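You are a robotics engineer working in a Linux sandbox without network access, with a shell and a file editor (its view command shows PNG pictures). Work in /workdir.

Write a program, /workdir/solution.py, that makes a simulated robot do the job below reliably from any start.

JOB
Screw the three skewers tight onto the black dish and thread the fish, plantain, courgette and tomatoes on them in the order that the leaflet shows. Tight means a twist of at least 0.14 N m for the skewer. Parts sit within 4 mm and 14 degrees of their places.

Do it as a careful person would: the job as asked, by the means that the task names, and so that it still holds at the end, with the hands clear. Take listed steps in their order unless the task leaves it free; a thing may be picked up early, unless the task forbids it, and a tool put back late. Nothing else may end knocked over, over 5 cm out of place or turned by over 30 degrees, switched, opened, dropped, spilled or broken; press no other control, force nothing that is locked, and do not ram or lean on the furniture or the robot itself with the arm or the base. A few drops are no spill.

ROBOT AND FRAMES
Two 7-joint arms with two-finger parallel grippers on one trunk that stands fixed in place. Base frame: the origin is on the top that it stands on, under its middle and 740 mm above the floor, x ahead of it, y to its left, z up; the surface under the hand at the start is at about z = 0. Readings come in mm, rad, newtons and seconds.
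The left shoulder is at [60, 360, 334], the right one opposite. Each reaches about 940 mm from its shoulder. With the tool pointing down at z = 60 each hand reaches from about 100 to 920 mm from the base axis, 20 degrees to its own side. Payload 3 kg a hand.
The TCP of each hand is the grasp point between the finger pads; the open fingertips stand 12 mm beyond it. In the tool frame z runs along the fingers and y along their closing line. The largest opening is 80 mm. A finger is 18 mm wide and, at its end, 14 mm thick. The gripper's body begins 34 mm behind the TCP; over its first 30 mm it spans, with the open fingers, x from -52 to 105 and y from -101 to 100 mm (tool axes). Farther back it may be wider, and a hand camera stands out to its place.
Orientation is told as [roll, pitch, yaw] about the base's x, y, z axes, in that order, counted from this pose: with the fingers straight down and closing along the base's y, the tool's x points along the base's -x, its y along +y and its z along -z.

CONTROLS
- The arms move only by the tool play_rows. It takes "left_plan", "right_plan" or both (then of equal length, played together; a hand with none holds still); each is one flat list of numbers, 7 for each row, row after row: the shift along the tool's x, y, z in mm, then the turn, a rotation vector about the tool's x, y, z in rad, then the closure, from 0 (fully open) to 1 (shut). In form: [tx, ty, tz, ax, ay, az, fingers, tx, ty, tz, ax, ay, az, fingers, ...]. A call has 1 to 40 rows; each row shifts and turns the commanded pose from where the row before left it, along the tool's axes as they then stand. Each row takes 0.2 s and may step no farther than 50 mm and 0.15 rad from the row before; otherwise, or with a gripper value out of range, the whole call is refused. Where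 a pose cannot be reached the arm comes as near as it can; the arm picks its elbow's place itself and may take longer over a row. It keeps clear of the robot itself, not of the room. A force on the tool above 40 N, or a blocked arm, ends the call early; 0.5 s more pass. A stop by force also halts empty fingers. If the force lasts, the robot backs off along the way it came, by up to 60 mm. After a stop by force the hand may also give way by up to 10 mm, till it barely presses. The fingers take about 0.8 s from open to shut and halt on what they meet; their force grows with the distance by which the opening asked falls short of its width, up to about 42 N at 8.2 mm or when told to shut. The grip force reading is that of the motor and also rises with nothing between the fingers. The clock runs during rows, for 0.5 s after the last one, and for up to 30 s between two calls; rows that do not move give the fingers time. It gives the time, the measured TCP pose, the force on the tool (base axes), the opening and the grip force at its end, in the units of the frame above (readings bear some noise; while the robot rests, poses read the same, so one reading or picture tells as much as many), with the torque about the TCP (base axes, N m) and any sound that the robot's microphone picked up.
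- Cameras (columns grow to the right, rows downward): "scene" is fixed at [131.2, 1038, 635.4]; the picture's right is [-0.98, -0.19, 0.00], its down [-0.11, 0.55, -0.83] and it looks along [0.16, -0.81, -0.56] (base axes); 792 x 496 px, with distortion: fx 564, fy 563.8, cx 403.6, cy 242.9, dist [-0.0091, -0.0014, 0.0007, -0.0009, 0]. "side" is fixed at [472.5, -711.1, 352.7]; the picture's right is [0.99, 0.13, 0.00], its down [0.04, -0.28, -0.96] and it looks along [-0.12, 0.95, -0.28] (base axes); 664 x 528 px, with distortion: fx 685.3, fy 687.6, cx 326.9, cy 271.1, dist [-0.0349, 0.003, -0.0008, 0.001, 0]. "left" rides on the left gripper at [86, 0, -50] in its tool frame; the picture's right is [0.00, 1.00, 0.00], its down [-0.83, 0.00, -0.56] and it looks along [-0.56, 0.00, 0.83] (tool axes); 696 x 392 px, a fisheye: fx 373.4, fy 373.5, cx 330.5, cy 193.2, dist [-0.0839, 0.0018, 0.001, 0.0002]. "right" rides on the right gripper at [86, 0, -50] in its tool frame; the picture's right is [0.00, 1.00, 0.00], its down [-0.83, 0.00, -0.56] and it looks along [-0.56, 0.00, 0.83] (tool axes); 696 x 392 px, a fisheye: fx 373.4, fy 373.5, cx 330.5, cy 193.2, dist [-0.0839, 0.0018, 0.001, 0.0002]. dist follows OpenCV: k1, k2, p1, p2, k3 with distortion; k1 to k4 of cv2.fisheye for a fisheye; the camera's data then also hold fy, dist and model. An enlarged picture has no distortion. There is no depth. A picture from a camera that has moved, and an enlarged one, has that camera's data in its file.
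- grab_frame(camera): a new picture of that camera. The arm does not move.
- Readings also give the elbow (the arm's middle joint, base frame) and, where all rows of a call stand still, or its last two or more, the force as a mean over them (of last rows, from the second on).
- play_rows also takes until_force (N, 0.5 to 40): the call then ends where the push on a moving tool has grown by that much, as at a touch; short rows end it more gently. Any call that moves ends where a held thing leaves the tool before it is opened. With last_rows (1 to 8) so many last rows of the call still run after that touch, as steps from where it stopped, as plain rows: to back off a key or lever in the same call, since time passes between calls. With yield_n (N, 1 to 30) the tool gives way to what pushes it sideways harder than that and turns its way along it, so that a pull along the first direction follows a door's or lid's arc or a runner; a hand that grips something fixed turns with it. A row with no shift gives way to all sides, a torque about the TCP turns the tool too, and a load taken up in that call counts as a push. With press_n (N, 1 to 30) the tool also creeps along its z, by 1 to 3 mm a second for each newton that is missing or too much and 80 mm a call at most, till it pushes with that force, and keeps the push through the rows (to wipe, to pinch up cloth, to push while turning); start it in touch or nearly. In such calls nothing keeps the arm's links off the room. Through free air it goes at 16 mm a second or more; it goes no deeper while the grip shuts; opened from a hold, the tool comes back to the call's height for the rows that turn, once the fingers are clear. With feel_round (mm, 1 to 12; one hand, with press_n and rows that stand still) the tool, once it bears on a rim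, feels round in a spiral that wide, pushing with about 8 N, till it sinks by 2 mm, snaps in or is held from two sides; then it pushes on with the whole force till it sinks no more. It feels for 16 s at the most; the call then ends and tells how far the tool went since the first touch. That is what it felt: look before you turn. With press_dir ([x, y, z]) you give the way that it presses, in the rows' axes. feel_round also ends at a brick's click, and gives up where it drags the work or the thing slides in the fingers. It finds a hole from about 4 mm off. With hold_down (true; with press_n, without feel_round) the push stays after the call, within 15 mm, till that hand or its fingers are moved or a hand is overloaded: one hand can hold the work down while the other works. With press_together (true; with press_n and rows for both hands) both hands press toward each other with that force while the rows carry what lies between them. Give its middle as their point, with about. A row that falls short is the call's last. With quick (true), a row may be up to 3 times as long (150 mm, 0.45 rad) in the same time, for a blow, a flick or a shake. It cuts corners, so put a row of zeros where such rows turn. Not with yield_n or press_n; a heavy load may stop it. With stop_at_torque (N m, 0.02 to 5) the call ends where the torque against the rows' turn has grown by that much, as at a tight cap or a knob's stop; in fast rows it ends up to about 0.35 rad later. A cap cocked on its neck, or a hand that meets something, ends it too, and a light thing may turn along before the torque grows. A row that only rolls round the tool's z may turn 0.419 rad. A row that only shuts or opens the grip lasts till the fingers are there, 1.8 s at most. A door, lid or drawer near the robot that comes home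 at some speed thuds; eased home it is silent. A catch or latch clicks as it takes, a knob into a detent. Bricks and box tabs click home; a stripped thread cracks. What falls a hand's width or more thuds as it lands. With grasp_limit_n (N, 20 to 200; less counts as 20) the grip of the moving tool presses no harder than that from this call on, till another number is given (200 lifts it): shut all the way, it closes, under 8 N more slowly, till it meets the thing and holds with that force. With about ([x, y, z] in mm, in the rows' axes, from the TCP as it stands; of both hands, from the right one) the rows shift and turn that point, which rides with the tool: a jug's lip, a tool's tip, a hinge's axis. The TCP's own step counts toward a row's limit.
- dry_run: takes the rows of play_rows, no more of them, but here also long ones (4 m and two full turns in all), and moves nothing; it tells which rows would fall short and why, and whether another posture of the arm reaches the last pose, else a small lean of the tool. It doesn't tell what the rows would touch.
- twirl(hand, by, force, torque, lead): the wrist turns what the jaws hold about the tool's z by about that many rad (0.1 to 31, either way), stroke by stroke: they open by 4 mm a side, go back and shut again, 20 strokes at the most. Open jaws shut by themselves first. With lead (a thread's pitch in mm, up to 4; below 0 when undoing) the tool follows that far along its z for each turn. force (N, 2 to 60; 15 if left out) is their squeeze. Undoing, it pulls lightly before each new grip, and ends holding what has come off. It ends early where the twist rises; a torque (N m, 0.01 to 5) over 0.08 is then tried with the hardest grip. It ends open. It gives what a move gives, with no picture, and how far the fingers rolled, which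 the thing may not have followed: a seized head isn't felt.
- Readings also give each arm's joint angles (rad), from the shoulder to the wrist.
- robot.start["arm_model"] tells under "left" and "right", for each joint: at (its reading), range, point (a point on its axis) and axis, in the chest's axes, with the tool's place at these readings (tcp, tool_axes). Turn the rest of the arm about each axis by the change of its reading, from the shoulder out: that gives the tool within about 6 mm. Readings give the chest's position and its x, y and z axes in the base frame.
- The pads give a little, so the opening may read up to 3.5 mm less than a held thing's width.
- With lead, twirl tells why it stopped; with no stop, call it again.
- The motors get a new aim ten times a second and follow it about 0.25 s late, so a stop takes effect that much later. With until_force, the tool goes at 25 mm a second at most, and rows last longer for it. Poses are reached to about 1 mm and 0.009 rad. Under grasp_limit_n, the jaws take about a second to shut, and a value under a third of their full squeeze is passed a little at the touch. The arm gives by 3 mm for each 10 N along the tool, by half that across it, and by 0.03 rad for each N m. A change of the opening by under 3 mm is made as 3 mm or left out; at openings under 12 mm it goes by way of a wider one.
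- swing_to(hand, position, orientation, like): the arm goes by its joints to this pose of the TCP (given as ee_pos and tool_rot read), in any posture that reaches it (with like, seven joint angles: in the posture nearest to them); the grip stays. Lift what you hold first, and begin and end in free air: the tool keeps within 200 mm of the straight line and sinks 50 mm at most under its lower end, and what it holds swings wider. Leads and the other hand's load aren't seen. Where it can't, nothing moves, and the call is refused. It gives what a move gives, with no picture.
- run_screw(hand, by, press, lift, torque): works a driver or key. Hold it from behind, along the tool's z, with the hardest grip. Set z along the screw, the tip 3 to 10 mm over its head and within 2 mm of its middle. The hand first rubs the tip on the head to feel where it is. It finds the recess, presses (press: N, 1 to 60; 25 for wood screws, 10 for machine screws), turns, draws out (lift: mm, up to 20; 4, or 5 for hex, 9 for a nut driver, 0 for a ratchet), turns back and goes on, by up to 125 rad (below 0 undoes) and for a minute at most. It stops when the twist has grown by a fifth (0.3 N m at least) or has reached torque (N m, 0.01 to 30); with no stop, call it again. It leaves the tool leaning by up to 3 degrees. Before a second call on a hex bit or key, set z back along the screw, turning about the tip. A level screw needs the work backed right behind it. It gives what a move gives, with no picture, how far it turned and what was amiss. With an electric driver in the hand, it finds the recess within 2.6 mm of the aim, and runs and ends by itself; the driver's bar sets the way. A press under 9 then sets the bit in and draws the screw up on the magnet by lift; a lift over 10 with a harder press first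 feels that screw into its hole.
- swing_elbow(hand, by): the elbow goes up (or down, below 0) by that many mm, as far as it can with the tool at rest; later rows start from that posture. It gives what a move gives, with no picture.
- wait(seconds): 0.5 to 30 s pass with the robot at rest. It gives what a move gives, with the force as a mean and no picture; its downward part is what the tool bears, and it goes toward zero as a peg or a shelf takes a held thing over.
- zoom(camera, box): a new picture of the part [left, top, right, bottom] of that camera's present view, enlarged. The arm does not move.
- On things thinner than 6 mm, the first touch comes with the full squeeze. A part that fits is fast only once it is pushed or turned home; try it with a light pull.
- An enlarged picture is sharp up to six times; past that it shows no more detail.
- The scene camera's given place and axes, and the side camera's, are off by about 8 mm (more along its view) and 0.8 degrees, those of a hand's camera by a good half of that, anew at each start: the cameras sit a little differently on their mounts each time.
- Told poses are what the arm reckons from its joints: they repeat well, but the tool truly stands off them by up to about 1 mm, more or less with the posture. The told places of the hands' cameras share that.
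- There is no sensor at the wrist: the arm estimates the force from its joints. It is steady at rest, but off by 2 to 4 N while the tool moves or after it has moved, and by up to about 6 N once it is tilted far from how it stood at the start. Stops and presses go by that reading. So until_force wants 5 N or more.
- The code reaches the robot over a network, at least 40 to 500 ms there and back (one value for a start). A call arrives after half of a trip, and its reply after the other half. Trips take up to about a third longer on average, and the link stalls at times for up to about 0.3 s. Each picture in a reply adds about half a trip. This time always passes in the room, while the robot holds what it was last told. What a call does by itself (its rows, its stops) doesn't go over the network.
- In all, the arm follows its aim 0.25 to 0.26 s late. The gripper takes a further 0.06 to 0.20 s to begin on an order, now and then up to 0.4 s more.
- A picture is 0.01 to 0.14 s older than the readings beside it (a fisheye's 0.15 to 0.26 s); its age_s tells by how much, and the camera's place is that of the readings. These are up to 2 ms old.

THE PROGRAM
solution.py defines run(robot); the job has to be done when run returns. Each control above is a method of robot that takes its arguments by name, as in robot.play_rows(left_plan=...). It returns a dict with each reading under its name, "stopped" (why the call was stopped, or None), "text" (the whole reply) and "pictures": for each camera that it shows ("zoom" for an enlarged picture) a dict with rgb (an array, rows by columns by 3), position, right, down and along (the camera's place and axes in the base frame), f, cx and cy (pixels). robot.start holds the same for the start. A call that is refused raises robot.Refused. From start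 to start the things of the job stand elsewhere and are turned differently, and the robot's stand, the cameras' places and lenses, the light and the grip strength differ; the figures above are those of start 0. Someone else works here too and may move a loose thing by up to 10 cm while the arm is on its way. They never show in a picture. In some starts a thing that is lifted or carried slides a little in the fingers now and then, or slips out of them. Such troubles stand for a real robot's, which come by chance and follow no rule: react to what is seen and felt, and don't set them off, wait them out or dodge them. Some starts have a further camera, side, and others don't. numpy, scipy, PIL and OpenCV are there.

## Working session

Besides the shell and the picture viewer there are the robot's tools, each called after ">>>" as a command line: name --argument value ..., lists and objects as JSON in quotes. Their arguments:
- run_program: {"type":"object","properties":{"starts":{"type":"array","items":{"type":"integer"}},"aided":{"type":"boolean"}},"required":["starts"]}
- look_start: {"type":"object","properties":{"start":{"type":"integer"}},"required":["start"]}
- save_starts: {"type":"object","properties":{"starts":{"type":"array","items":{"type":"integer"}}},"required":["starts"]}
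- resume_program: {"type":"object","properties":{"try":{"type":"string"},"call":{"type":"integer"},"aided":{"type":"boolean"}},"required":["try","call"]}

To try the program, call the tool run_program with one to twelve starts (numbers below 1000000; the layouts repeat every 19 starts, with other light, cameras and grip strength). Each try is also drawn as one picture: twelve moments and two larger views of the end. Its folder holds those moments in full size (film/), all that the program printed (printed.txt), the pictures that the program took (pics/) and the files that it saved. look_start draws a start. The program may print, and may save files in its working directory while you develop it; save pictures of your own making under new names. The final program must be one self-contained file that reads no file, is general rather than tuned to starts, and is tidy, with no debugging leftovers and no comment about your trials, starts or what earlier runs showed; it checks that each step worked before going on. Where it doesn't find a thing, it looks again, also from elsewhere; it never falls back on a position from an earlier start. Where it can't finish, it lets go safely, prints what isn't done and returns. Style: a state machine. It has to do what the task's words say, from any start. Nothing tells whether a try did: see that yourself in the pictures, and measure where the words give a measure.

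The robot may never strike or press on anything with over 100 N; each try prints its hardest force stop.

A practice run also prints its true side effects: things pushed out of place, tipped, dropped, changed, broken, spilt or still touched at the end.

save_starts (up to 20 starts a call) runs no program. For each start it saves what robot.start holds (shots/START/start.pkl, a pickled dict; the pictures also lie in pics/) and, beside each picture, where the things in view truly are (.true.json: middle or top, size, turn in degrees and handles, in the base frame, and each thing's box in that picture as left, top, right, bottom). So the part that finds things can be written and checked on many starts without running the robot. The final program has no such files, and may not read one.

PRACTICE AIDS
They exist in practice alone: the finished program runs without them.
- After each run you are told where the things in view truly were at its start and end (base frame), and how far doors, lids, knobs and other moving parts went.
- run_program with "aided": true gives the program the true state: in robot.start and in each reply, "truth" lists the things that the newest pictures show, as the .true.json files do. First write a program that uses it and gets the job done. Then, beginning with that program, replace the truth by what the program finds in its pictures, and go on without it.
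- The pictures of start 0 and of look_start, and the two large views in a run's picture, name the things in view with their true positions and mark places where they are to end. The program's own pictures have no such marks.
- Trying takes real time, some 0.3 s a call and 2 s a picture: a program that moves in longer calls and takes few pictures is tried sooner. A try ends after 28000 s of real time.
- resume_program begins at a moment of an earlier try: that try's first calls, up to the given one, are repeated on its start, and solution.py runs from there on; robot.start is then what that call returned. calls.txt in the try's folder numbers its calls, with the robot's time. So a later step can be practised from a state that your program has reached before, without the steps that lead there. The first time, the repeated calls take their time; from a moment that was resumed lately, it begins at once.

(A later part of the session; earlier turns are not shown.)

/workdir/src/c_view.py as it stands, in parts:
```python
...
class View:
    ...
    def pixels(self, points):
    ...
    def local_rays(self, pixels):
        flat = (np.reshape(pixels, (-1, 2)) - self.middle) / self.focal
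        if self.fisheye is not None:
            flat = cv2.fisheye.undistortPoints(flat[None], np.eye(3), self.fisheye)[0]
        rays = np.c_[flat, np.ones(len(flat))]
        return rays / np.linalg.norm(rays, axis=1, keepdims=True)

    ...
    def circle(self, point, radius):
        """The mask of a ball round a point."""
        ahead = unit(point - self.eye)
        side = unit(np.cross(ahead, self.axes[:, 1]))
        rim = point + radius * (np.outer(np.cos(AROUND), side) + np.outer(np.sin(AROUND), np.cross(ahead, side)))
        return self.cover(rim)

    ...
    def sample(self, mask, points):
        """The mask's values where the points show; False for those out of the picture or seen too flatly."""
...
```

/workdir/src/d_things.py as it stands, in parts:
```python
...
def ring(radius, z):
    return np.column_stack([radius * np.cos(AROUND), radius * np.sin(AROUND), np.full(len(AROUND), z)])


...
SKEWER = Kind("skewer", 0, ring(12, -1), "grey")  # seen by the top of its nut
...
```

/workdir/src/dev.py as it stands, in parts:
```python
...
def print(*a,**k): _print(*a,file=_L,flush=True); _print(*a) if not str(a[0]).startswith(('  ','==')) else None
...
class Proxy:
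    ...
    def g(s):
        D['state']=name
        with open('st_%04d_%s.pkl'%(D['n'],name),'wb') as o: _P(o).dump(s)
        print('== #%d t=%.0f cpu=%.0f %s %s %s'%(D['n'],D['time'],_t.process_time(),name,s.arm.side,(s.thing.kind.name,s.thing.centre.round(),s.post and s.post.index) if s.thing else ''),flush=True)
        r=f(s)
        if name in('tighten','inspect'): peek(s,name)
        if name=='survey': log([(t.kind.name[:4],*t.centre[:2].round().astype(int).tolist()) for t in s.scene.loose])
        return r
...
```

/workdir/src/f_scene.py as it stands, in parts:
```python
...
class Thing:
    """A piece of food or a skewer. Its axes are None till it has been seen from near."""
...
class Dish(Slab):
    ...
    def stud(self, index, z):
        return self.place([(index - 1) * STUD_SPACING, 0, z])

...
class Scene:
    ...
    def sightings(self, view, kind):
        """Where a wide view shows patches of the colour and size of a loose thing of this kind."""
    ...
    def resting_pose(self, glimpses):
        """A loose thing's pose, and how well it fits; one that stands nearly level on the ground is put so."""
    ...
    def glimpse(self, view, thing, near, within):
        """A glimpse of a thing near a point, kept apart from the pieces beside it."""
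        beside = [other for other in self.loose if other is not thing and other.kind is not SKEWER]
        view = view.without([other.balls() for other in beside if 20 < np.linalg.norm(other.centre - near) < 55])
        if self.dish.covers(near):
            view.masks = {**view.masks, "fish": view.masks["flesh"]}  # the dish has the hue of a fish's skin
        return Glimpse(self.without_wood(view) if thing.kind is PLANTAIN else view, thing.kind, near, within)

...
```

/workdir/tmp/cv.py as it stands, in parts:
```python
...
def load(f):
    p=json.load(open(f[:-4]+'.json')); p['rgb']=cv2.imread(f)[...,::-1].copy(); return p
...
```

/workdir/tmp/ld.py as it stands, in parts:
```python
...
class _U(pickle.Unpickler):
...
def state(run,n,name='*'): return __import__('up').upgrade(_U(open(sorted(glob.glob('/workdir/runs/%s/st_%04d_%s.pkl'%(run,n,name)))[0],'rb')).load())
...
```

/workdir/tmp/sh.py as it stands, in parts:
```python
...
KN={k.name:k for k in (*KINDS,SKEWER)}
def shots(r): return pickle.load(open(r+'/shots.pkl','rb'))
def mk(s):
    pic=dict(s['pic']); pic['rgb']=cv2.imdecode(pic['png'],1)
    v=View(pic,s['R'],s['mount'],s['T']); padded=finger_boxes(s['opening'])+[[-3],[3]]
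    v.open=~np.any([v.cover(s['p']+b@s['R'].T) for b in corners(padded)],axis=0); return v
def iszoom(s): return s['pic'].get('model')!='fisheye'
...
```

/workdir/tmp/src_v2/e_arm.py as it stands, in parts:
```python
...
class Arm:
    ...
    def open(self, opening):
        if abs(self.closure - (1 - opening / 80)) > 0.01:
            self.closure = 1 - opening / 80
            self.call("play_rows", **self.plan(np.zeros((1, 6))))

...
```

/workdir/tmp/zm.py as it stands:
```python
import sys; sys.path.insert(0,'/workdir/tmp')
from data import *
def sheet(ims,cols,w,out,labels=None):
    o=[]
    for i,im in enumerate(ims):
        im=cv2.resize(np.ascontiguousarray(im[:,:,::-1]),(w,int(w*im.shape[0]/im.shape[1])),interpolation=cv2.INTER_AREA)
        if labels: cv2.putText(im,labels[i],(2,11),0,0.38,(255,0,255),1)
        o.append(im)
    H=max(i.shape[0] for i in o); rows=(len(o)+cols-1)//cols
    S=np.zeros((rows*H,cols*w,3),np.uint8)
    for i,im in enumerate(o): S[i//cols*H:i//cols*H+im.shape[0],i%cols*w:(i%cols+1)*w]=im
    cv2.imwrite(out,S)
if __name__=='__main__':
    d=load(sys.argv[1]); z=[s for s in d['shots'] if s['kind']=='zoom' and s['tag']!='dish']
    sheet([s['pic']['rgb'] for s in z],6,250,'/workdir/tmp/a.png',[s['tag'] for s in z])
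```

>>> run_program --starts '[153,154,155,156]' --aided true

```text
start 153: the program ran to its end; ended at 2191 s after 1303 calls; force stops 0; side effects: none; picture: runs/070_start153/film.png
truly, at the start (base frame, mm): skewer dish middle [260.0, -7.0, 15.0], turned 157.0 degrees; plantain slice middle [484.0, 221.0, 23.0], turned 71.0 degrees; fish chunk middle [184.0, 207.0, 13.0], turned -98.0 degrees; courgette slice middle [525.0, -290.0, 9.0], turned -115.0 degrees; cherry tomato middle [247.0, -211.0, 26.0], turned -142.0 degrees; courgette slice middle [509.0, 3.0, 9.0], turned -75.0 degrees; cherry tomato middle [442.0, -146.0, 15.0], turned -174.0 degrees; plantain slice middle [224.0, 368.0, 18.0], turned 147.0 degrees; fish chunk middle [385.0, 330.0, 25.0], turned -97.0 degrees; fish chunk middle [443.0, 79.0, 13.0], turned -16.0 degrees; courgette slice middle [395.0, -429.0, 9.0], turned 52.0 degrees; cherry tomato middle [467.0, -435.0, 14.0], turned 138.0 degrees; plantain slice middle [262.0, 180.0, 20.0], turned -42.0 degrees; skewer middle [279.0, -331.0, 85.0], turned -92.0 degrees; skewer middle [354.0, -333.0, 85.0], turned -92.0 degrees; skewer middle [429.0, -336.0, 85.0], turned -92.0 degrees
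truly, at the end (base frame, mm): skewer dish middle [262.0, -9.0, 15.0], turned 155.0 degrees; plantain slice middle [341.0, -46.0, 47.0], turned 11.0 degrees; fish chunk middle [341.0, -46.0, 70.0], turned 150.0 degrees; courgette slice middle [205.0, 17.0, 70.0], turned -25.0 degrees; cherry tomato middle [343.0, -46.0, 113.0], turned -63.0 degrees; courgette slice middle [273.0, -15.0, 45.0], turned -107.0 degrees; cherry tomato middle [273.0, -15.0, 67.0], turned 167.0 degrees; plantain slice middle [206.0, 17.0, 117.0], turned -133.0 degrees; fish chunk middle [274.0, -15.0, 115.0], turned 156.0 degrees; fish chunk middle [205.0, 18.0, 49.0], turned 147.0 degrees; courgette slice middle [342.0, -46.0, 91.0], turned 93.0 degrees; cherry tomato middle [206.0, 17.0, 92.0], turned -63.0 degrees; plantain slice middle [273.0, -14.0, 92.0], turned 155.0 degrees; skewer middle [342.0, -46.0, 91.0], turned 138.0 degrees; skewer middle [205.0, 17.0, 91.0], turned -4.0 degrees; skewer middle [274.0, -14.0, 91.0], turned -55.0 degrees
DROP d skewer at [271. -13. 130.]
carry: dropped on purpose
RECOVERED skewer troubles 1
DROP b skewer at [ 353. -335.  213.]
pick: dropped on purpose
inspect: the skewer is not on its post
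RECOVERED skewer troubles 1.25
DROP c plantain at [275. 130. 226.]
carry: dropped on purpose
inspect: the plantain is not on its post
RECOVERED plantain troubles 1.25
DROP c fish at [372.  59. 232.]
carry: dropped on purpose
inspect: the fish is not on its post
RECOVERED fish troubles 1.25
DROP d fish at [341. -47. 231.]
carry: dropped on purpose
RECOVERED fish troubles 1.25
DROP c plantain at [268.  68. 229.]
carry: dropped on purpose
inspect: the plantain is not on its post
RECOVERED plantain troubles 1.25
DROP a tomato at [ 248. -211.   40.]
pick: dropped on purpose
inspect: the tomato is not on its post
RECOVERED fish troubles 1.25
DROP c tomato at [ 307. -106.  232.]
carry: dropped on purpose
inspect: the tomato is not on its post
RECOVERED tomato troubles 1.25
RECOVERED plantain troubles 0.25

start 154: the program ran to its end; ended at 2028 s after 1417 calls; force stops 0; side effects: none; picture: runs/070_start154/film.png
truly, at the start (base frame, mm): skewer dish middle [355.0, -92.0, 15.0], turned -89.0 degrees; plantain slice middle [459.0, 296.0, 11.0], turned 58.0 degrees; fish chunk middle [329.0, 205.0, 25.0], turned -153.0 degrees; courgette slice middle [427.0, -544.0, 9.0], turned 116.0 degrees; cherry tomato middle [487.0, -375.0, 26.0], turned 80.0 degrees; courgette slice middle [186.0, -401.0, 9.0], turned -113.0 degrees; cherry tomato middle [498.0, -488.0, 14.0], turned -172.0 degrees; plantain slice middle [526.0, -137.0, 11.0], turned 52.0 degrees; fish chunk middle [481.0, 37.0, 17.0], turned 20.0 degrees; fish chunk middle [456.0, -81.0, 13.0], turned 154.0 degrees; courgette slice middle [227.0, -103.0, 9.0], turned 160.0 degrees; cherry tomato middle [503.0, -230.0, 14.0], turned 117.0 degrees; plantain slice middle [228.0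, -18.0, 11.0], turned -52.0 degrees; skewer middle [285.0, -455.0, 85.0], turned -99.0 degrees; skewer middle [359.0, -467.0, 85.0], turned -99.0 degrees; skewer middle [433.0, -479.0, 85.0], turned -99.0 degrees
truly, at the end (base frame, mm): skewer dish middle [361.0, -89.0, 15.0], turned -90.0 degrees; plantain slice middle [361.0, -2.0, 47.0], turned -155.0 degrees; fish chunk middle [362.0, -1.0, 70.0], turned -91.0 degrees; courgette slice middle [361.0, -153.0, 70.0], turned -125.0 degrees; cherry tomato middle [361.0, -1.0, 113.0], turned 128.0 degrees; courgette slice middle [362.0, -1.0, 91.0], turned 55.0 degrees; cherry tomato middle [362.0, -77.0, 67.0], turned -113.0 degrees; plantain slice middle [361.0, -152.0, 117.0], turned 125.0 degrees; fish chunk middle [361.0, -78.0, 115.0], turned -90.0 degrees; fish chunk middle [361.0, -152.0, 49.0], turned -91.0 degrees; courgette slice middle [361.0, -77.0, 45.0], turned 142.0 degrees; cherry tomato middle [360.0, -151.0, 92.0], turned 143.0 degrees; plantain slice middle [362.0, -77.0, 92.0], turned 54.0 degrees; skewer middle [360.0, -152.0, 91.0], turned -69.0 degrees; skewer middle [361.0, -2.0, 91.0], turned -12.0 degrees; skewer middle [361.0, -77.0, 91.0], turned -26.0 degrees
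DROP d skewer at [355.  -7.  94.]
carry: dropped on purpose
inspect: the skewer is not on its post
RECOVERED skewer troubles 2.0
DROP c courgette at [242. -89. 225.]
carry: dropped on purpose
inspect: the courgette is not on its post
RECOVERED courgette troubles 1.25
pick: the fingers did not get the plantain
DROP d plantain at [363.  -4. 219.]
carry: dropped on purpose
RECOVERED plantain troubles 1.5
DROP a fish at [488.  39.  40.]
pick: dropped on purpose
inspect: the fish is not on its post
RECOVERED tomato troubles 1.25
DROP d courgette at [ 361. -150.  208.]
carry: dropped on purpose
RECOVERED courgette troubles 1
DROP c fish at [343. 115. 229.]
carry: dropped on purpose
inspect: the fish is not on its post
RECOVERED fish troubles 1.25
DROP c tomato at [ 475. -354.  233.]
carry: dropped on purpose
inspect: the tomato is not on its post
RECOVERED tomato troubles 1.25
DROP a tomato at [ 475. -354.   48.]
pick: dropped on purpose
inspect: the tomato is not on its post
RECOVERED plantain troubles 1.25
DROP c fish at [450. -59. 232.]
carry: dropped on purpose
inspect: the fish is not on its post
RECOVERED fish troubles 1.75

start 155: the program ran to its end; ended at 2083 s after 1483 calls; force stops 0; side effects: none; picture: runs/070_start155/film.png
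truly, at the start (base frame, mm): skewer dish middle [233.0, -106.0, 15.0], turned -89.0 degrees; plantain slice middle [370.0, 160.0, 23.0], turned -148.0 degrees; fish chunk middle [491.0, 10.0, 13.0], turned 55.0 degrees; courgette slice middle [431.0, -182.0, 15.0], turned 179.0 degrees; cherry tomato middle [194.0, -394.0, 14.0], turned -76.0 degrees; courgette slice middle [449.0, -75.0, 9.0], turned -37.0 degrees; cherry tomato middle [522.0, -468.0, 14.0], turned 45.0 degrees; plantain slice middle [316.0, 300.0, 11.0], turned -52.0 degrees; fish chunk middle [180.0, 57.0, 17.0], turned 175.0 degrees; fish chunk middle [145.0, 223.0, 13.0], turned 128.0 degrees; courgette slice middle [575.0, -293.0, 16.0], turned -169.0 degrees; cherry tomato middle [522.0, -142.0, 14.0], turned -86.0 degrees; plantain slice middle [225.0, 317.0, 11.0], turned -115.0 degrees; skewer middle [374.0, -384.0, 85.0], turned -84.0 degrees; skewer middle [449.0, -376.0, 85.0], turned -84.0 degrees; skewer middle [524.0, -368.0, 85.0], turned -84.0 degrees
truly, at the end (base frame, mm): skewer dish middle [235.0, -108.0, 15.0], turned -90.0 degrees; plantain slice middle [235.0, -96.0, 92.0], turned 54.0 degrees; fish chunk middle [234.0, -21.0, 70.0], turned -87.0 degrees; courgette slice middle [235.0, -96.0, 45.0], turned -143.0 degrees; cherry tomato middle [234.0, -22.0, 113.0], turned 68.0 degrees; courgette slice middle [236.0, -171.0, 70.0], turned -38.0 degrees; cherry tomato middle [234.0, -96.0, 67.0], turned -61.0 degrees; plantain slice middle [234.0, -21.0, 47.0], turned -89.0 degrees; fish chunk middle [235.0, -170.0, 49.0], turned 90.0 degrees; fish chunk middle [234.0, -97.0, 115.0], turned -91.0 degrees; courgette slice middle [235.0, -22.0, 91.0], turned 12.0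 degrees; cherry tomato middle [235.0, -170.0, 92.0], turned 8.0 degrees; plantain slice middle [235.0, -170.0, 117.0], turned -161.0 degrees; skewer middle [234.0, -21.0, 91.0], turned -22.0 degrees; skewer middle [235.0, -171.0, 91.0], turned -158.0 degrees; skewer middle [235.0, -96.0, 91.0], turned -24.0 degrees
DROP b skewer at [ 449. -376.  192.]
pick: dropped on purpose
inspect: the skewer is not on its post
RECOVERED skewer troubles 1.25
DROP a skewer at [ 450. -376.   55.]
pick: dropped on purpose
inspect: the skewer is not on its post
RECOVERED skewer troubles 2.0
DROP a plantain at [370. 159.  57.]
pick: dropped on purpose
inspect: the plantain is not on its post
RECOVERED courgette troubles 1.25
DROP b fish at [472.  23. 162.]
pick: dropped on purpose
inspect: the fish is not on its post
carry: the fish has slipped out of the fingers
inspect: the fish is not on its post
RECOVERED fish troubles 2.75
DROP d plantain at [235. -23. 189.]
carry: dropped on purpose
RECOVERED plantain troubles 1
DROP a tomato at [ 523. -143.   44.]
pick: dropped on purpose
inspect: the tomato is not on its post
RECOVERED tomato troubles 1.25
DROP a fish at [378.   4.  21.]
pick: dropped on purpose
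inspect: the fish is not on its post
RECOVERED plantain troubles 1.5
DROP a fish at [377.   2.  55.]
pick: dropped on purpose
inspect: the fish is not on its post
RECOVERED fish troubles 1.25

start 156: the program ran to its end; ended at 2852 s after 1650 calls; force stops 0; side effects: none; picture: runs/070_start156/film.png
truly, at the start (base frame, mm): skewer dish middle [191.0, 86.0, 15.0], turned -3.0 degrees; plantain slice middle [206.0, 261.0, 11.0], turned -108.0 degrees; fish chunk middle [321.0, 277.0, 25.0], turned -85.0 degrees; courgette slice middle [273.0, -341.0, 9.0], turned 156.0 degrees; cherry tomato middle [192.0, -48.0, 14.0], turned 111.0 degrees; courgette slice middle [404.0, -11.0, 9.0], turned 3.0 degrees; cherry tomato middle [408.0, -198.0, 26.0], turned -86.0 degrees; plantain slice middle [406.0, 186.0, 11.0], turned 122.0 degrees; fish chunk middle [425.0, 430.0, 25.0], turned 82.0 degrees; fish chunk middle [502.0, 139.0, 13.0], turned -41.0 degrees; courgette slice middle [463.0, 68.0, 9.0], turned -133.0 degrees; cherry tomato middle [397.0, 74.0, 14.0], turned 87.0 degrees; plantain slice middle [320.0, 508.0, 11.0], turned -162.0 degrees; skewer middle [368.0, -241.0, 85.0], turned -99.0 degrees; skewer middle [442.0, -253.0, 85.0], turned -99.0 degrees; skewer middle [516.0, -266.0, 85.0], turned -99.0 degrees
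truly, at the end (base frame, mm): skewer dish middle [190.0, 81.0, 15.0], turned -4.0 degrees; plantain slice middle [288.0, -68.0, 11.0], turned -84.0 degrees; fish chunk middle [323.0, 277.0, 25.0], turned -85.0 degrees; courgette slice middle [253.0, 77.0, 70.0], turned 155.0 degrees; cherry tomato middle [177.0, 81.0, 67.0], turned 138.0 degrees; courgette slice middle [219.0, 79.0, 26.0], turned -96.0 degrees; cherry tomato middle [252.0, 77.0, 92.0], turned -76.0 degrees; plantain slice middle [177.0, 82.0, 92.0], turned 68.0 degrees; fish chunk middle [103.0, 87.0, 70.0], turned -4.0 degrees; fish chunk middle [252.0, 76.0, 49.0], turned 3.0 degrees; courgette slice middle [178.0, 82.0, 45.0], turned -14.0 degrees; cherry tomato middle [396.0, 73.0, 14.0], turned 87.0 degrees; plantain slice middle [103.0, 87.0, 47.0], turned 69.0 degrees; skewer middle [252.0, 77.0, 91.0], turned -119.0 degrees; skewer middle [103.0, 87.0, 91.0], turned 69.0 degrees; skewer middle [177.0, 82.0, 91.0], turned -95.0 degrees
DROP c skewer at [256. -65. 227.]
carry: dropped on purpose
inspect: the skewer is not on its post
RECOVERED skewer troubles 1.25
DROP c skewer at [309. -31. 228.]
carry: dropped on purpose
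inspect: the skewer is not on its post
RECOVERED skewer troubles 1.25
DROP a skewer at [ 378. -147.   40.]
pick: dropped on purpose
inspect: the skewer is not on its post
RECOVERED skewer troubles 1.25
DROP c fish at [471. 132. 227.]
carry: dropped on purpose
inspect: the fish is not on its post
RECOVERED fish troubles 1.25
DROP c courgette at [183.  81. 225.]
carry: dropped on purpose
inspect: the courgette is not on its post
RECOVERED courgette troubles 1.25
DROP c plantain at [404. 186. 228.]
carry: dropped on purpose
inspect: the plantain is not on its post
pick: stopped in row 4 (right hand): the held thing left the tool; the commanded pose is now the measured one
inspect: the plantain is not on its post
RECOVERED plantain troubles 2.75
DROP b tomato at [191. -47. 187.]
pick: dropped on purpose
inspect: the tomato is not on its post
RECOVERED tomato troubles 1.25
DROP c courgette at [ 279. -202.  226.]
carry: dropped on purpose
inspect: the courgette is not on its post
RECOVERED courgette troubles 1.25
DROP b tomato at [396.  74. 108.]
pick: dropped on purpose
inspect: the tomato is not on its post
RECOVERED tomato troubles 1.25
pick: stopped in row 4 (left hand): the held thing left the tool; the commanded pose is now the measured one
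inspect: the plantain is not on its post
RECOVERED plantain troubles 1.5
choose: no courgette is to be seen
choose: no courgette is to be seen
choose: no courgette is to be seen
choose: no courgette is to be seen
choose: no courgette is to be seen
choose: no courgette is to be seen
choose: no courgette is to be seen
choose: no courgette is to be seen
Not done: skewer 1 lacks courgette, tomato.
Not done: skewer 2 lacks fish.
Not done: skewer 3 lacks plantain.
```

```bash
cd /workdir; export OMP_NUM_THREADS=1; grep -n -E "^== |DROP|RECOV" runs/070_start156/log.txt | sed -n '/DROP c courgette at .183/,$p' | cut -c1-110 | head -30; grep -E "^== " runs/070_start156/log.txt | tail -24 | cut -c1-80; ls -la runs/070_start156/shots.pkl
```

```text
281:DROP c courgette at [183.  81. 225.]
283:== #642 t=1287 cpu=45 recover right ('courgette', array([426.,  47.,   9.]), 1)
284:== #644 t=1290 cpu=45 inspect right ('courgette', array([426.,  47.,   9.]), 1)
290:== #656 t=1300 cpu=45 survey right ('courgette', array([426.,  47.,   9.]), 1)
293:== #682 t=1343 cpu=48 choose left 
294:== #682 t=1343 cpu=48 locate left ('courgette', array([461.,  69.,  18.]), 1)
297:== #690 t=1353 cpu=48 pick left ('courgette', array([464.,  69.,   9.]), 1)
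302:== #700 t=1371 cpu=49 carry left ('courgette', array([463.,  69.,   9.]), 1)
304:== #702 t=1378 cpu=49 align left ('courgette', array([463.,  69.,   9.]), 1)
307:== #708 t=1385 cpu=49 thread left ('courgette', array([463.,  69.,   9.]), 1)
312:== #715 t=1398 cpu=49 inspect left ('courgette', array([463.,  69.,   9.]), 1)
314:RECOVERED courgette troubles 1.25
316:== #719 t=1400 cpu=49 choose left ('courgette', array([463.,  69.,   9.]), 1)
317:== #719 t=1400 cpu=49 locate left ('plantain', array([404., 186.,  18.]), 0)
320:== #728 t=1412 cpu=50 pick left ('plantain', array([405., 186.,  11.]), 0)
325:== #739 t=1442 cpu=54 carry right ('plantain', array([405., 186.,  11.]), 0)
328:DROP c plantain at [404. 186. 228.]
330:== #745 t=1453 cpu=54 recover right ('plantain', array([405., 186.,  11.]), 0)
331:== #747 t=1456 cpu=54 inspect right ('plantain', array([405., 186.,  11.]), 0)
340:== #762 t=1472 cpu=54 survey right ('plantain', array([405., 186.,  11.]), 0)
343:== #788 t=1512 cpu=56 choose left 
344:== #789 t=1518 cpu=56 locate right ('plantain', array([205., 260.,  18.]), 0)
347:== #797 t=1529 cpu=57 pick right ('plantain', array([206., 262.,  11.]), 0)
354:== #807 t=1548 cpu=58 recover right ('plantain', array([205., 262.,  11.]), 0)
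355:== #810 t=1553 cpu=58 inspect right ('plantain', array([205., 262.,  11.]), 0)
364:== #822 t=1564 cpu=59 survey right ('plantain', array([205., 262.,  11.]), 0)
368:== #848 t=1604 cpu=61 choose left 
369:== #848 t=1604 cpu=61 locate left ('plantain', array([319., 508.,  18.]), 0)
372:== #856 t=1617 cpu=62 pick left ('plantain', array([320., 508.,  11.]), 0)
377:== #866 t=1641 cpu=65 carry left ('plantain', array([320., 509.,  11.]), 0)
== #1466 t=2566 cpu=117 survey left 
== #1492 t=2604 cpu=120 choose right 
== #1492 t=2604 cpu=120 recover right 
== #1493 t=2608 cpu=120 survey right 
== #1518 t=2643 cpu=123 choose left 
== #1518 t=2643 cpu=123 recover left 
== #1519 t=2647 cpu=123 survey left 
== #1544 t=2683 cpu=126 choose right 
== #1544 t=2683 cpu=126 recover right 
== #1545 t=2687 cpu=126 survey right 
== #1570 t=2722 cpu=128 choose left 
== #1570 t=2722 cpu=128 recover left 
== #1571 t=2726 cpu=128 survey left 
== #1596 t=2762 cpu=131 choose right 
== #1596 t=2762 cpu=131 recover right 
== #1597 t=2766 cpu=131 survey right 
== #1622 t=2804 cpu=134 choose left 
== #1622 t=2804 cpu=134 recover left 
== #1623 t=2808 cpu=134 survey left 
== #1648 t=2845 cpu=137 choose right 
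== #1648 t=2845 cpu=137 recover right 
== #1649 t=2848 cpu=137 survey right 
== #1649 t=2848 cpu=137 finish right 
== #1650 t=2852 cpu=137 report right 
-rw-r--r-- 1 agent agent 190958760 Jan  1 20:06 runs/070_start156/shots.pkl
```

View /workdir/runs/070_start156/film.png

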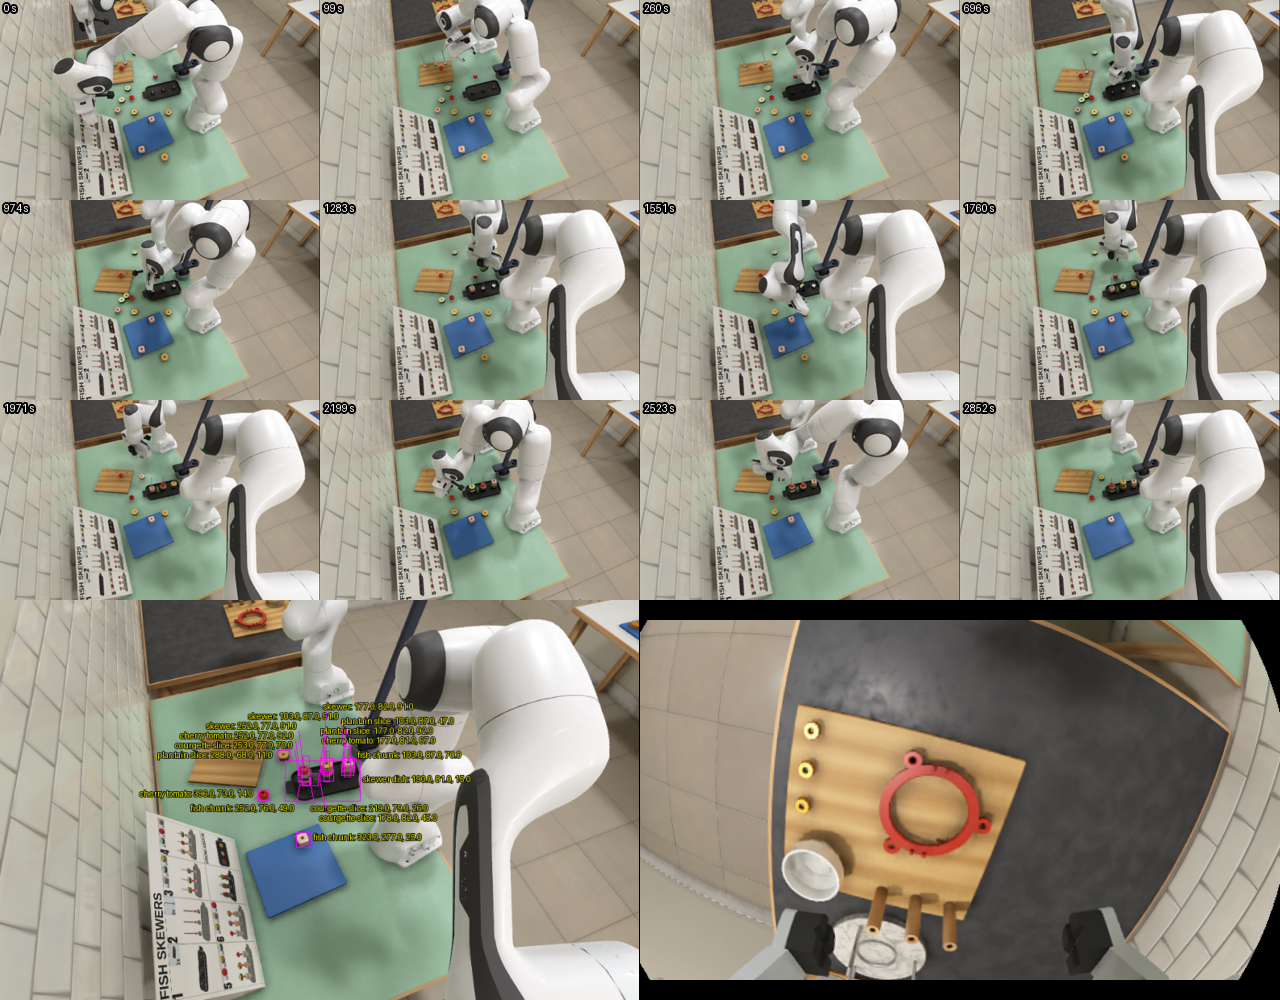

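```bash
cd /workdir/tmp; export OMP_NUM_THREADS=1; sed -n '283,293p' ../runs/070_start156/log.txt | cut -c1-330; cat > q.py <<'E'
from sh import *
S=[s for s in shots('/workdir/runs/070_start156') if 644<=s['n']<=682 or 1490<s['n']<1520]
pickle.dump(S,open('keep/s156.pkl','wb'))
c=np.array([219,79,26.]); ims=[];lab=[]
for s in S:
    v=mk(s)
    if iszoom(s): ims.append(v.rgb)
    else:
        u=v.pixels(c)[0].astype(int)
        if not(0<u[0]<696 and 0<u[1]<392): continue
        ims.append(np.ascontiguousarray(np.pad(v.rgb,((70,70),(70,70),(0,0)))[u[1]:u[1]+140,u[0]:u[0]+140]))
    lab.append(str(s['n']))
    print(s['n'],[ (t['centre'],t['tilt'],t['yaw']) for t in s['truth'] if 'courg' in t['name'] and abs(t['centre'][0]-219)<20 and abs(t['centre'][1]-79)<30])
sheet(ims,7,250,'/workdir/tmp/a.png',lab)
E
python q.py | head -8
```

```text
== #642 t=1287 cpu=45 recover right ('courgette', array([426.,  47.,   9.]), 1)
== #644 t=1290 cpu=45 inspect right ('courgette', array([426.,  47.,   9.]), 1)
   inspect courgette [178.4  79.5  61.4] d [ 1.9 -2.6 16.4] tilt 0 yaw -4 q 0.28 || err [-25.6  -1.5  34.4] tilt 118 yaw -147.0
   inspect courgette [179.1  79.5  43.2] d [ 2.5 -2.6 -1.8] tilt 0 yaw -4 q 0.09 || err [-24.9  -1.5  16.2] tilt 118 yaw -147.0
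   inspect courgette [180.8  82.4  34.2] d [  4.3   0.3 -10.8] tilt 0 yaw -4 q 0.15 || err [-23.2   1.4   7.2] tilt 118 yaw -147.0
inspect: the courgette is not on its post
   TRUTH inspect [([190.0, 81.0, 15.0], -4.0, 0), ([177.0, 82.0, 91.0], -95.0, 0)]
== #656 t=1300 cpu=45 survey right ('courgette', array([426.,  47.,   9.]), 1)
   dish [174.98  80.9    6.23] d [-2.44 -0.22  0.01] q 0.17
   [('cour', 461, 69), ('toma', 395, 74), ('toma', 423, -129), ('fish', 424, 431), ('plan', 404, 186), ('cour', 272, -340), ('toma', 192, -47), ('fish', 318, 277), ('plan', 319, 508), ('plan', 205, 261)]
== #682 t=1343 cpu=48 choose left 
646 [([204.0, 81.0, 27.0], 118, -147.0)]
647 [([204.0, 81.0, 27.0], 118, -147.0)]
650 [([204.0, 81.0, 27.0], 118, -147.0)]
651 [([204.0, 81.0, 27.0], 118, -147.0)]
654 [([204.0, 81.0, 27.0], 118, -147.0)]
655 [([204.0, 81.0, 27.0], 118, -147.0)]
660 [([204.0, 81.0, 27.0], 118, -147.0)]
669 [([204.0, 81.0, 27.0], 118, -147.0)]
```

View /workdir/tmp/a.png

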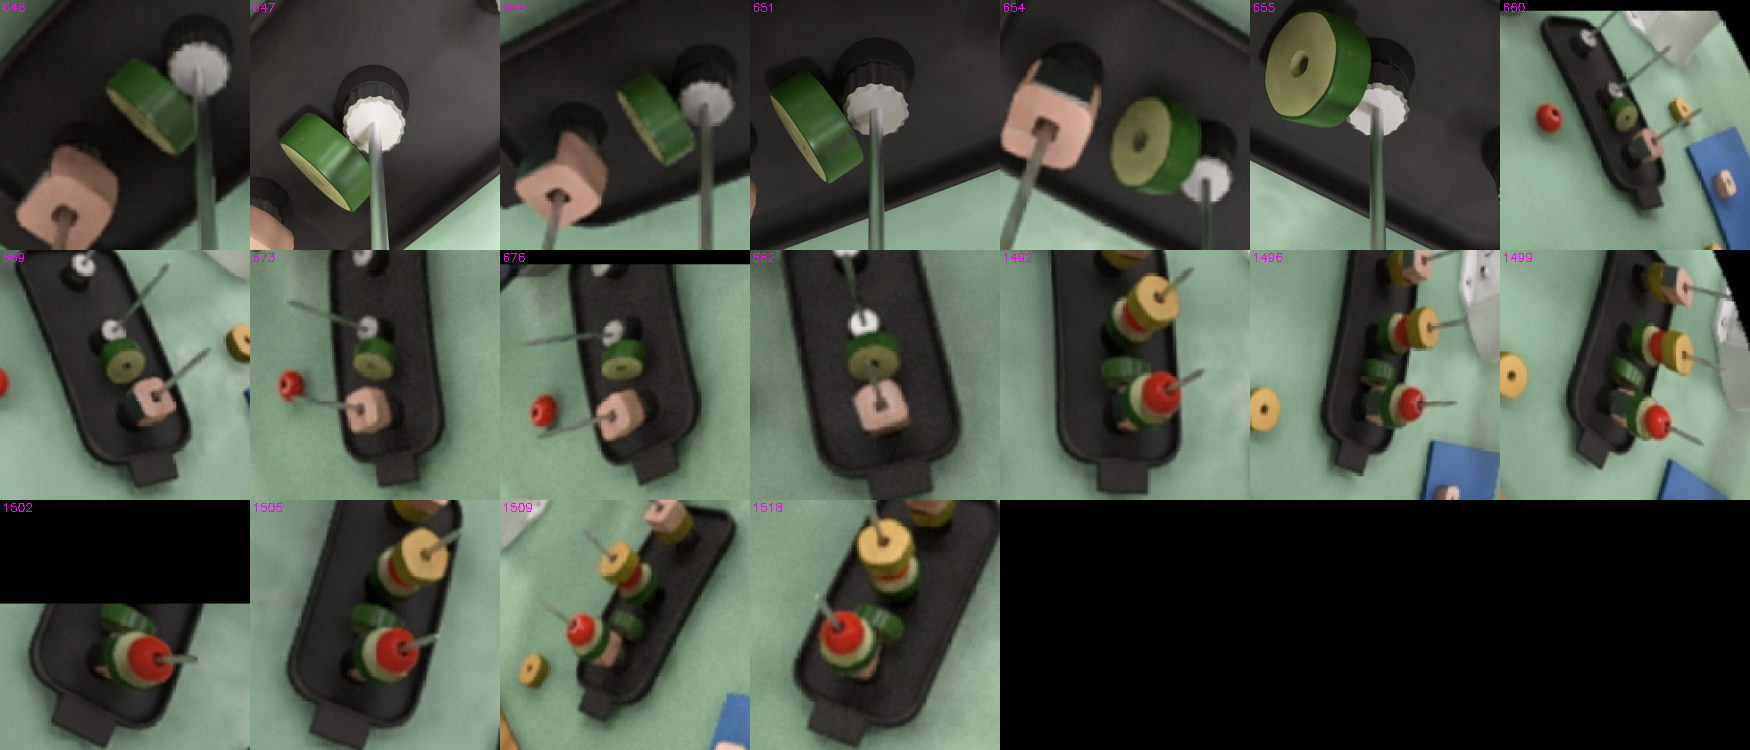

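```bash
cd /workdir/tmp; export OMP_NUM_THREADS=1; cat > q.py <<'E'
from sh import *
S=pickle.load(open('keep/s156.pkl','rb'))
c=np.array([210,80,26.]); ims=[];lab=[]
for s in S:
    if s['n'] not in (650,654,660,669,673,682,1492,1499,1505): continue
    v=mk(s); u=v.pixels(c)[0].astype(int)
    cr=lambda im: np.ascontiguousarray(np.pad(im,((90,90),(90,90),(0,0)))[u[1]:u[1]+180,u[0]:u[0]+180])
    im=v.rgb.copy(); m=v.masks['courgette']
    im[m]=(255,0,255); im[m&(v.red<0.03)]=(0,255,255); im[v.masks['pale']]=(255,255,0)
    ims+=[cr(v.rgb),cr(im)]; lab+=[str(s['n'])]*2
    k=m&v.circle(c,22); print(s['n'],np.percentile(v.red[k],[5,25,50,75,95]),np.percentile(v.blue[k],[5,25,50,75,95]))
sheet(ims,6,290,'/workdir/tmp/a.png',lab)
E
python q.py
```

```text
650 [-0.13 -0.1  -0.06 -0.04  0.06] [0.2  0.23 0.26 0.28 0.29]
654 [-0.14 -0.06  0.06  0.07  0.07] [0.2  0.24 0.25 0.25 0.26]
660 [-0.11 -0.06  0.05  0.07  0.07] [0.21 0.24 0.26 0.26 0.27]
669 [-0.13  0.02  0.07  0.07  0.08] [0.21 0.24 0.25 0.26 0.27]
673 [-0.12 -0.06  0.06  0.07  0.08] [0.22 0.24 0.25 0.25 0.27]
682 [-0.14  0.02  0.07  0.07  0.08] [0.22 0.24 0.25 0.25 0.27]
1492 [-0.1  -0.06 -0.02  0.04  0.08] [0.22 0.24 0.26 0.28 0.29]
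1499 [-0.13 -0.07 -0.03  0.03  0.09] [0.21 0.23 0.25 0.26 0.28]
1505 [-0.12 -0.08 -0.04  0.03  0.07] [0.21 0.23 0.25 0.28 0.3 ]
```

View /workdir/tmp/a.png

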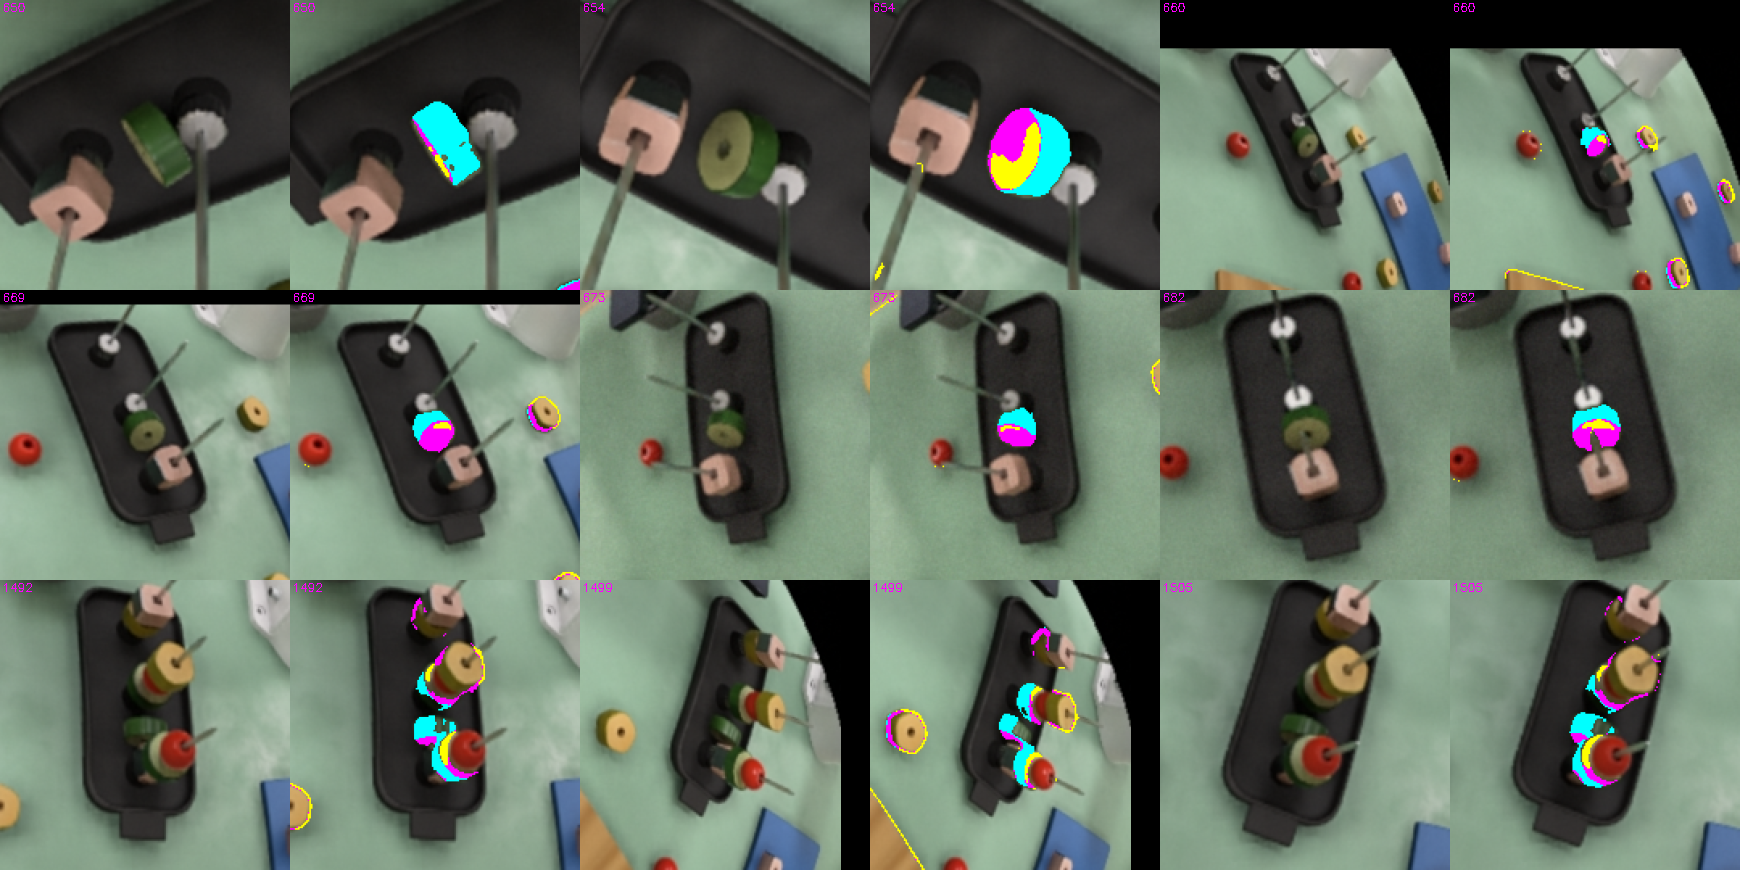

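```bash
cd /workdir/tmp; export OMP_NUM_THREADS=1; cat > reg.py <<'E'
# reg.py GLOB KIND : sightings in surveys and fits in locate, against the truth
from ld import *
import os
def cen(t,k): 
    c=np.array(t['centre'],float)
    return c-[0,0,54] if k is SKEWER else c
def job(r,n):
    f=sorted(glob.glob(r+'/st_*_choose.pkl')); f=[x for x in f if int(os.path.basename(x)[3:7])>=n] or f[-1:]
    return _U(open(f[0],'rb')).load() if 0 else state(os.path.basename(r),int(os.path.basename(f[0])[3:7]),'choose')
def run(r,kinds,verbose=True):
    S=shots(r); hit=miss=false=0; Q=[]; out=[]
    surveys=[s for s in S if s['state']=='survey' and s['p'][2]>420 and s['n']>60]
    for s in surveys[:64]:
        v=mk(s); sc=job(r,s['n']).scene
        for k in kinds:
            T=[cen(t,k) for t in s['truth'] if k.name in t['name'] and t['size'][0]<60 and cen(t,k)[2]<42]
            T=[c for c in T if v.sample(v.open,c+ring(22,0)).all() and min(np.linalg.norm((sc.dish.stud(i,0)-c)[:2]) for i in range(3))>8]
            P=sc.sightings(v,k); A=[cen(t,k) for t in s['truth'] if k.name in t['name']]
            for c in T:
                ok=any(np.linalg.norm((p-c)[:2])<22 for p in P); hit+=ok; miss+=not ok
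                if not ok: out.append(('miss',s['n'],*c.round().astype(int).tolist()))
            for p in P:
                if not any(np.linalg.norm((p-c)[:2])<22 for c in A): false+=1; out.append(('false',s['n'],*p[:2].round().astype(int).tolist()))
    Z=[(s,S[i-1]) for i,s in enumerate(S) if s['state']=='locate' and iszoom(s) and KN[s['kind']] in kinds]
    for (a,aw),(b,bw) in zip(Z,Z[1:]):
        if b['n']-a['n']>7: continue
        k=KN[a['kind']]; j=job(r,a['n']); G=[]; j.scene.loose=[]
        for s,w in((a,aw),(b,bw)):
            v=mk(s); v.wide=mk(w); c=s['thing'][0]; ray=v.axes@v.local_rays(np.array(v.rgb.shape[1::-1])/2)[0]
            G.append(j.scene.glimpse(v,Thing(k,c),v.eye+ray*np.linalg.norm(c-v.eye),12))
        if not all(g.found for g in G): Q.append((a['n'],0,0)); continue
        c,A,q=j.scene.resting_pose(G); e=min(np.linalg.norm(cen(t,k)-c) for t in a['truth']+b['truth'] if k.name in t['name'])
        Q.append((a['n'],round(float(q),2),round(float(e),1)))
    print(os.path.basename(r),'hit',hit,'miss',miss,'false',false,out[:verbose],'\n   ',Q,flush=True)
if __name__=='__main__':
    for r in sorted(glob.glob('/workdir/runs/'+sys.argv[1])): run(r,[KN[n] for n in sys.argv[2].split(',')],int(sys.argv[3]))
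E
time python reg.py '070*' courgette 8
```

```text
070_start153 hit 41 miss 0 false 0 [] 
    [(483, 0.88, 1.9), (799, 0.87, 0.9), (879, 0.84, 0.9)]
070_start154 hit 43 miss 0 false 0 [] 
    [(471, 0.6, 1.4), (536, 0.84, 1.9), (749, 0.84, 0.7), (1051, 0.75, 0.8)]
070_start155 hit 72 miss 0 false 7 [('false', 343, 623, 376), ('false', 492, 628, -64), ('false', 492, 638, -115), ('false', 495, 634, -58), ('false', 605, 635, -63), ('false', 696, 626, 377), ('false', 1266, 633, -65)] 
    [(516, 0.84, 0.6), (830, 0.83, 1.1), (1037, 0.86, 1.5)]
070_start156 hit 99 miss 20 false 0 [('miss', 660, 204, 81, 27), ('miss', 669, 204, 81, 27), ('miss', 673, 204, 81, 27), ('miss', 676, 204, 81, 27), ('miss', 682, 204, 81, 27), ('miss', 766, 222, 78, 27), ('miss', 769, 222, 78, 27), ('miss', 775, 222, 78, 27)] 
    [(604, 0.64, 1.8), (686, 0.79, 1.2), (1115, 0.84, 1.1), (1179, 0.81, 1.2)]
real	0m13.746s
user	0m13.020s
sys	0m0.853s
```

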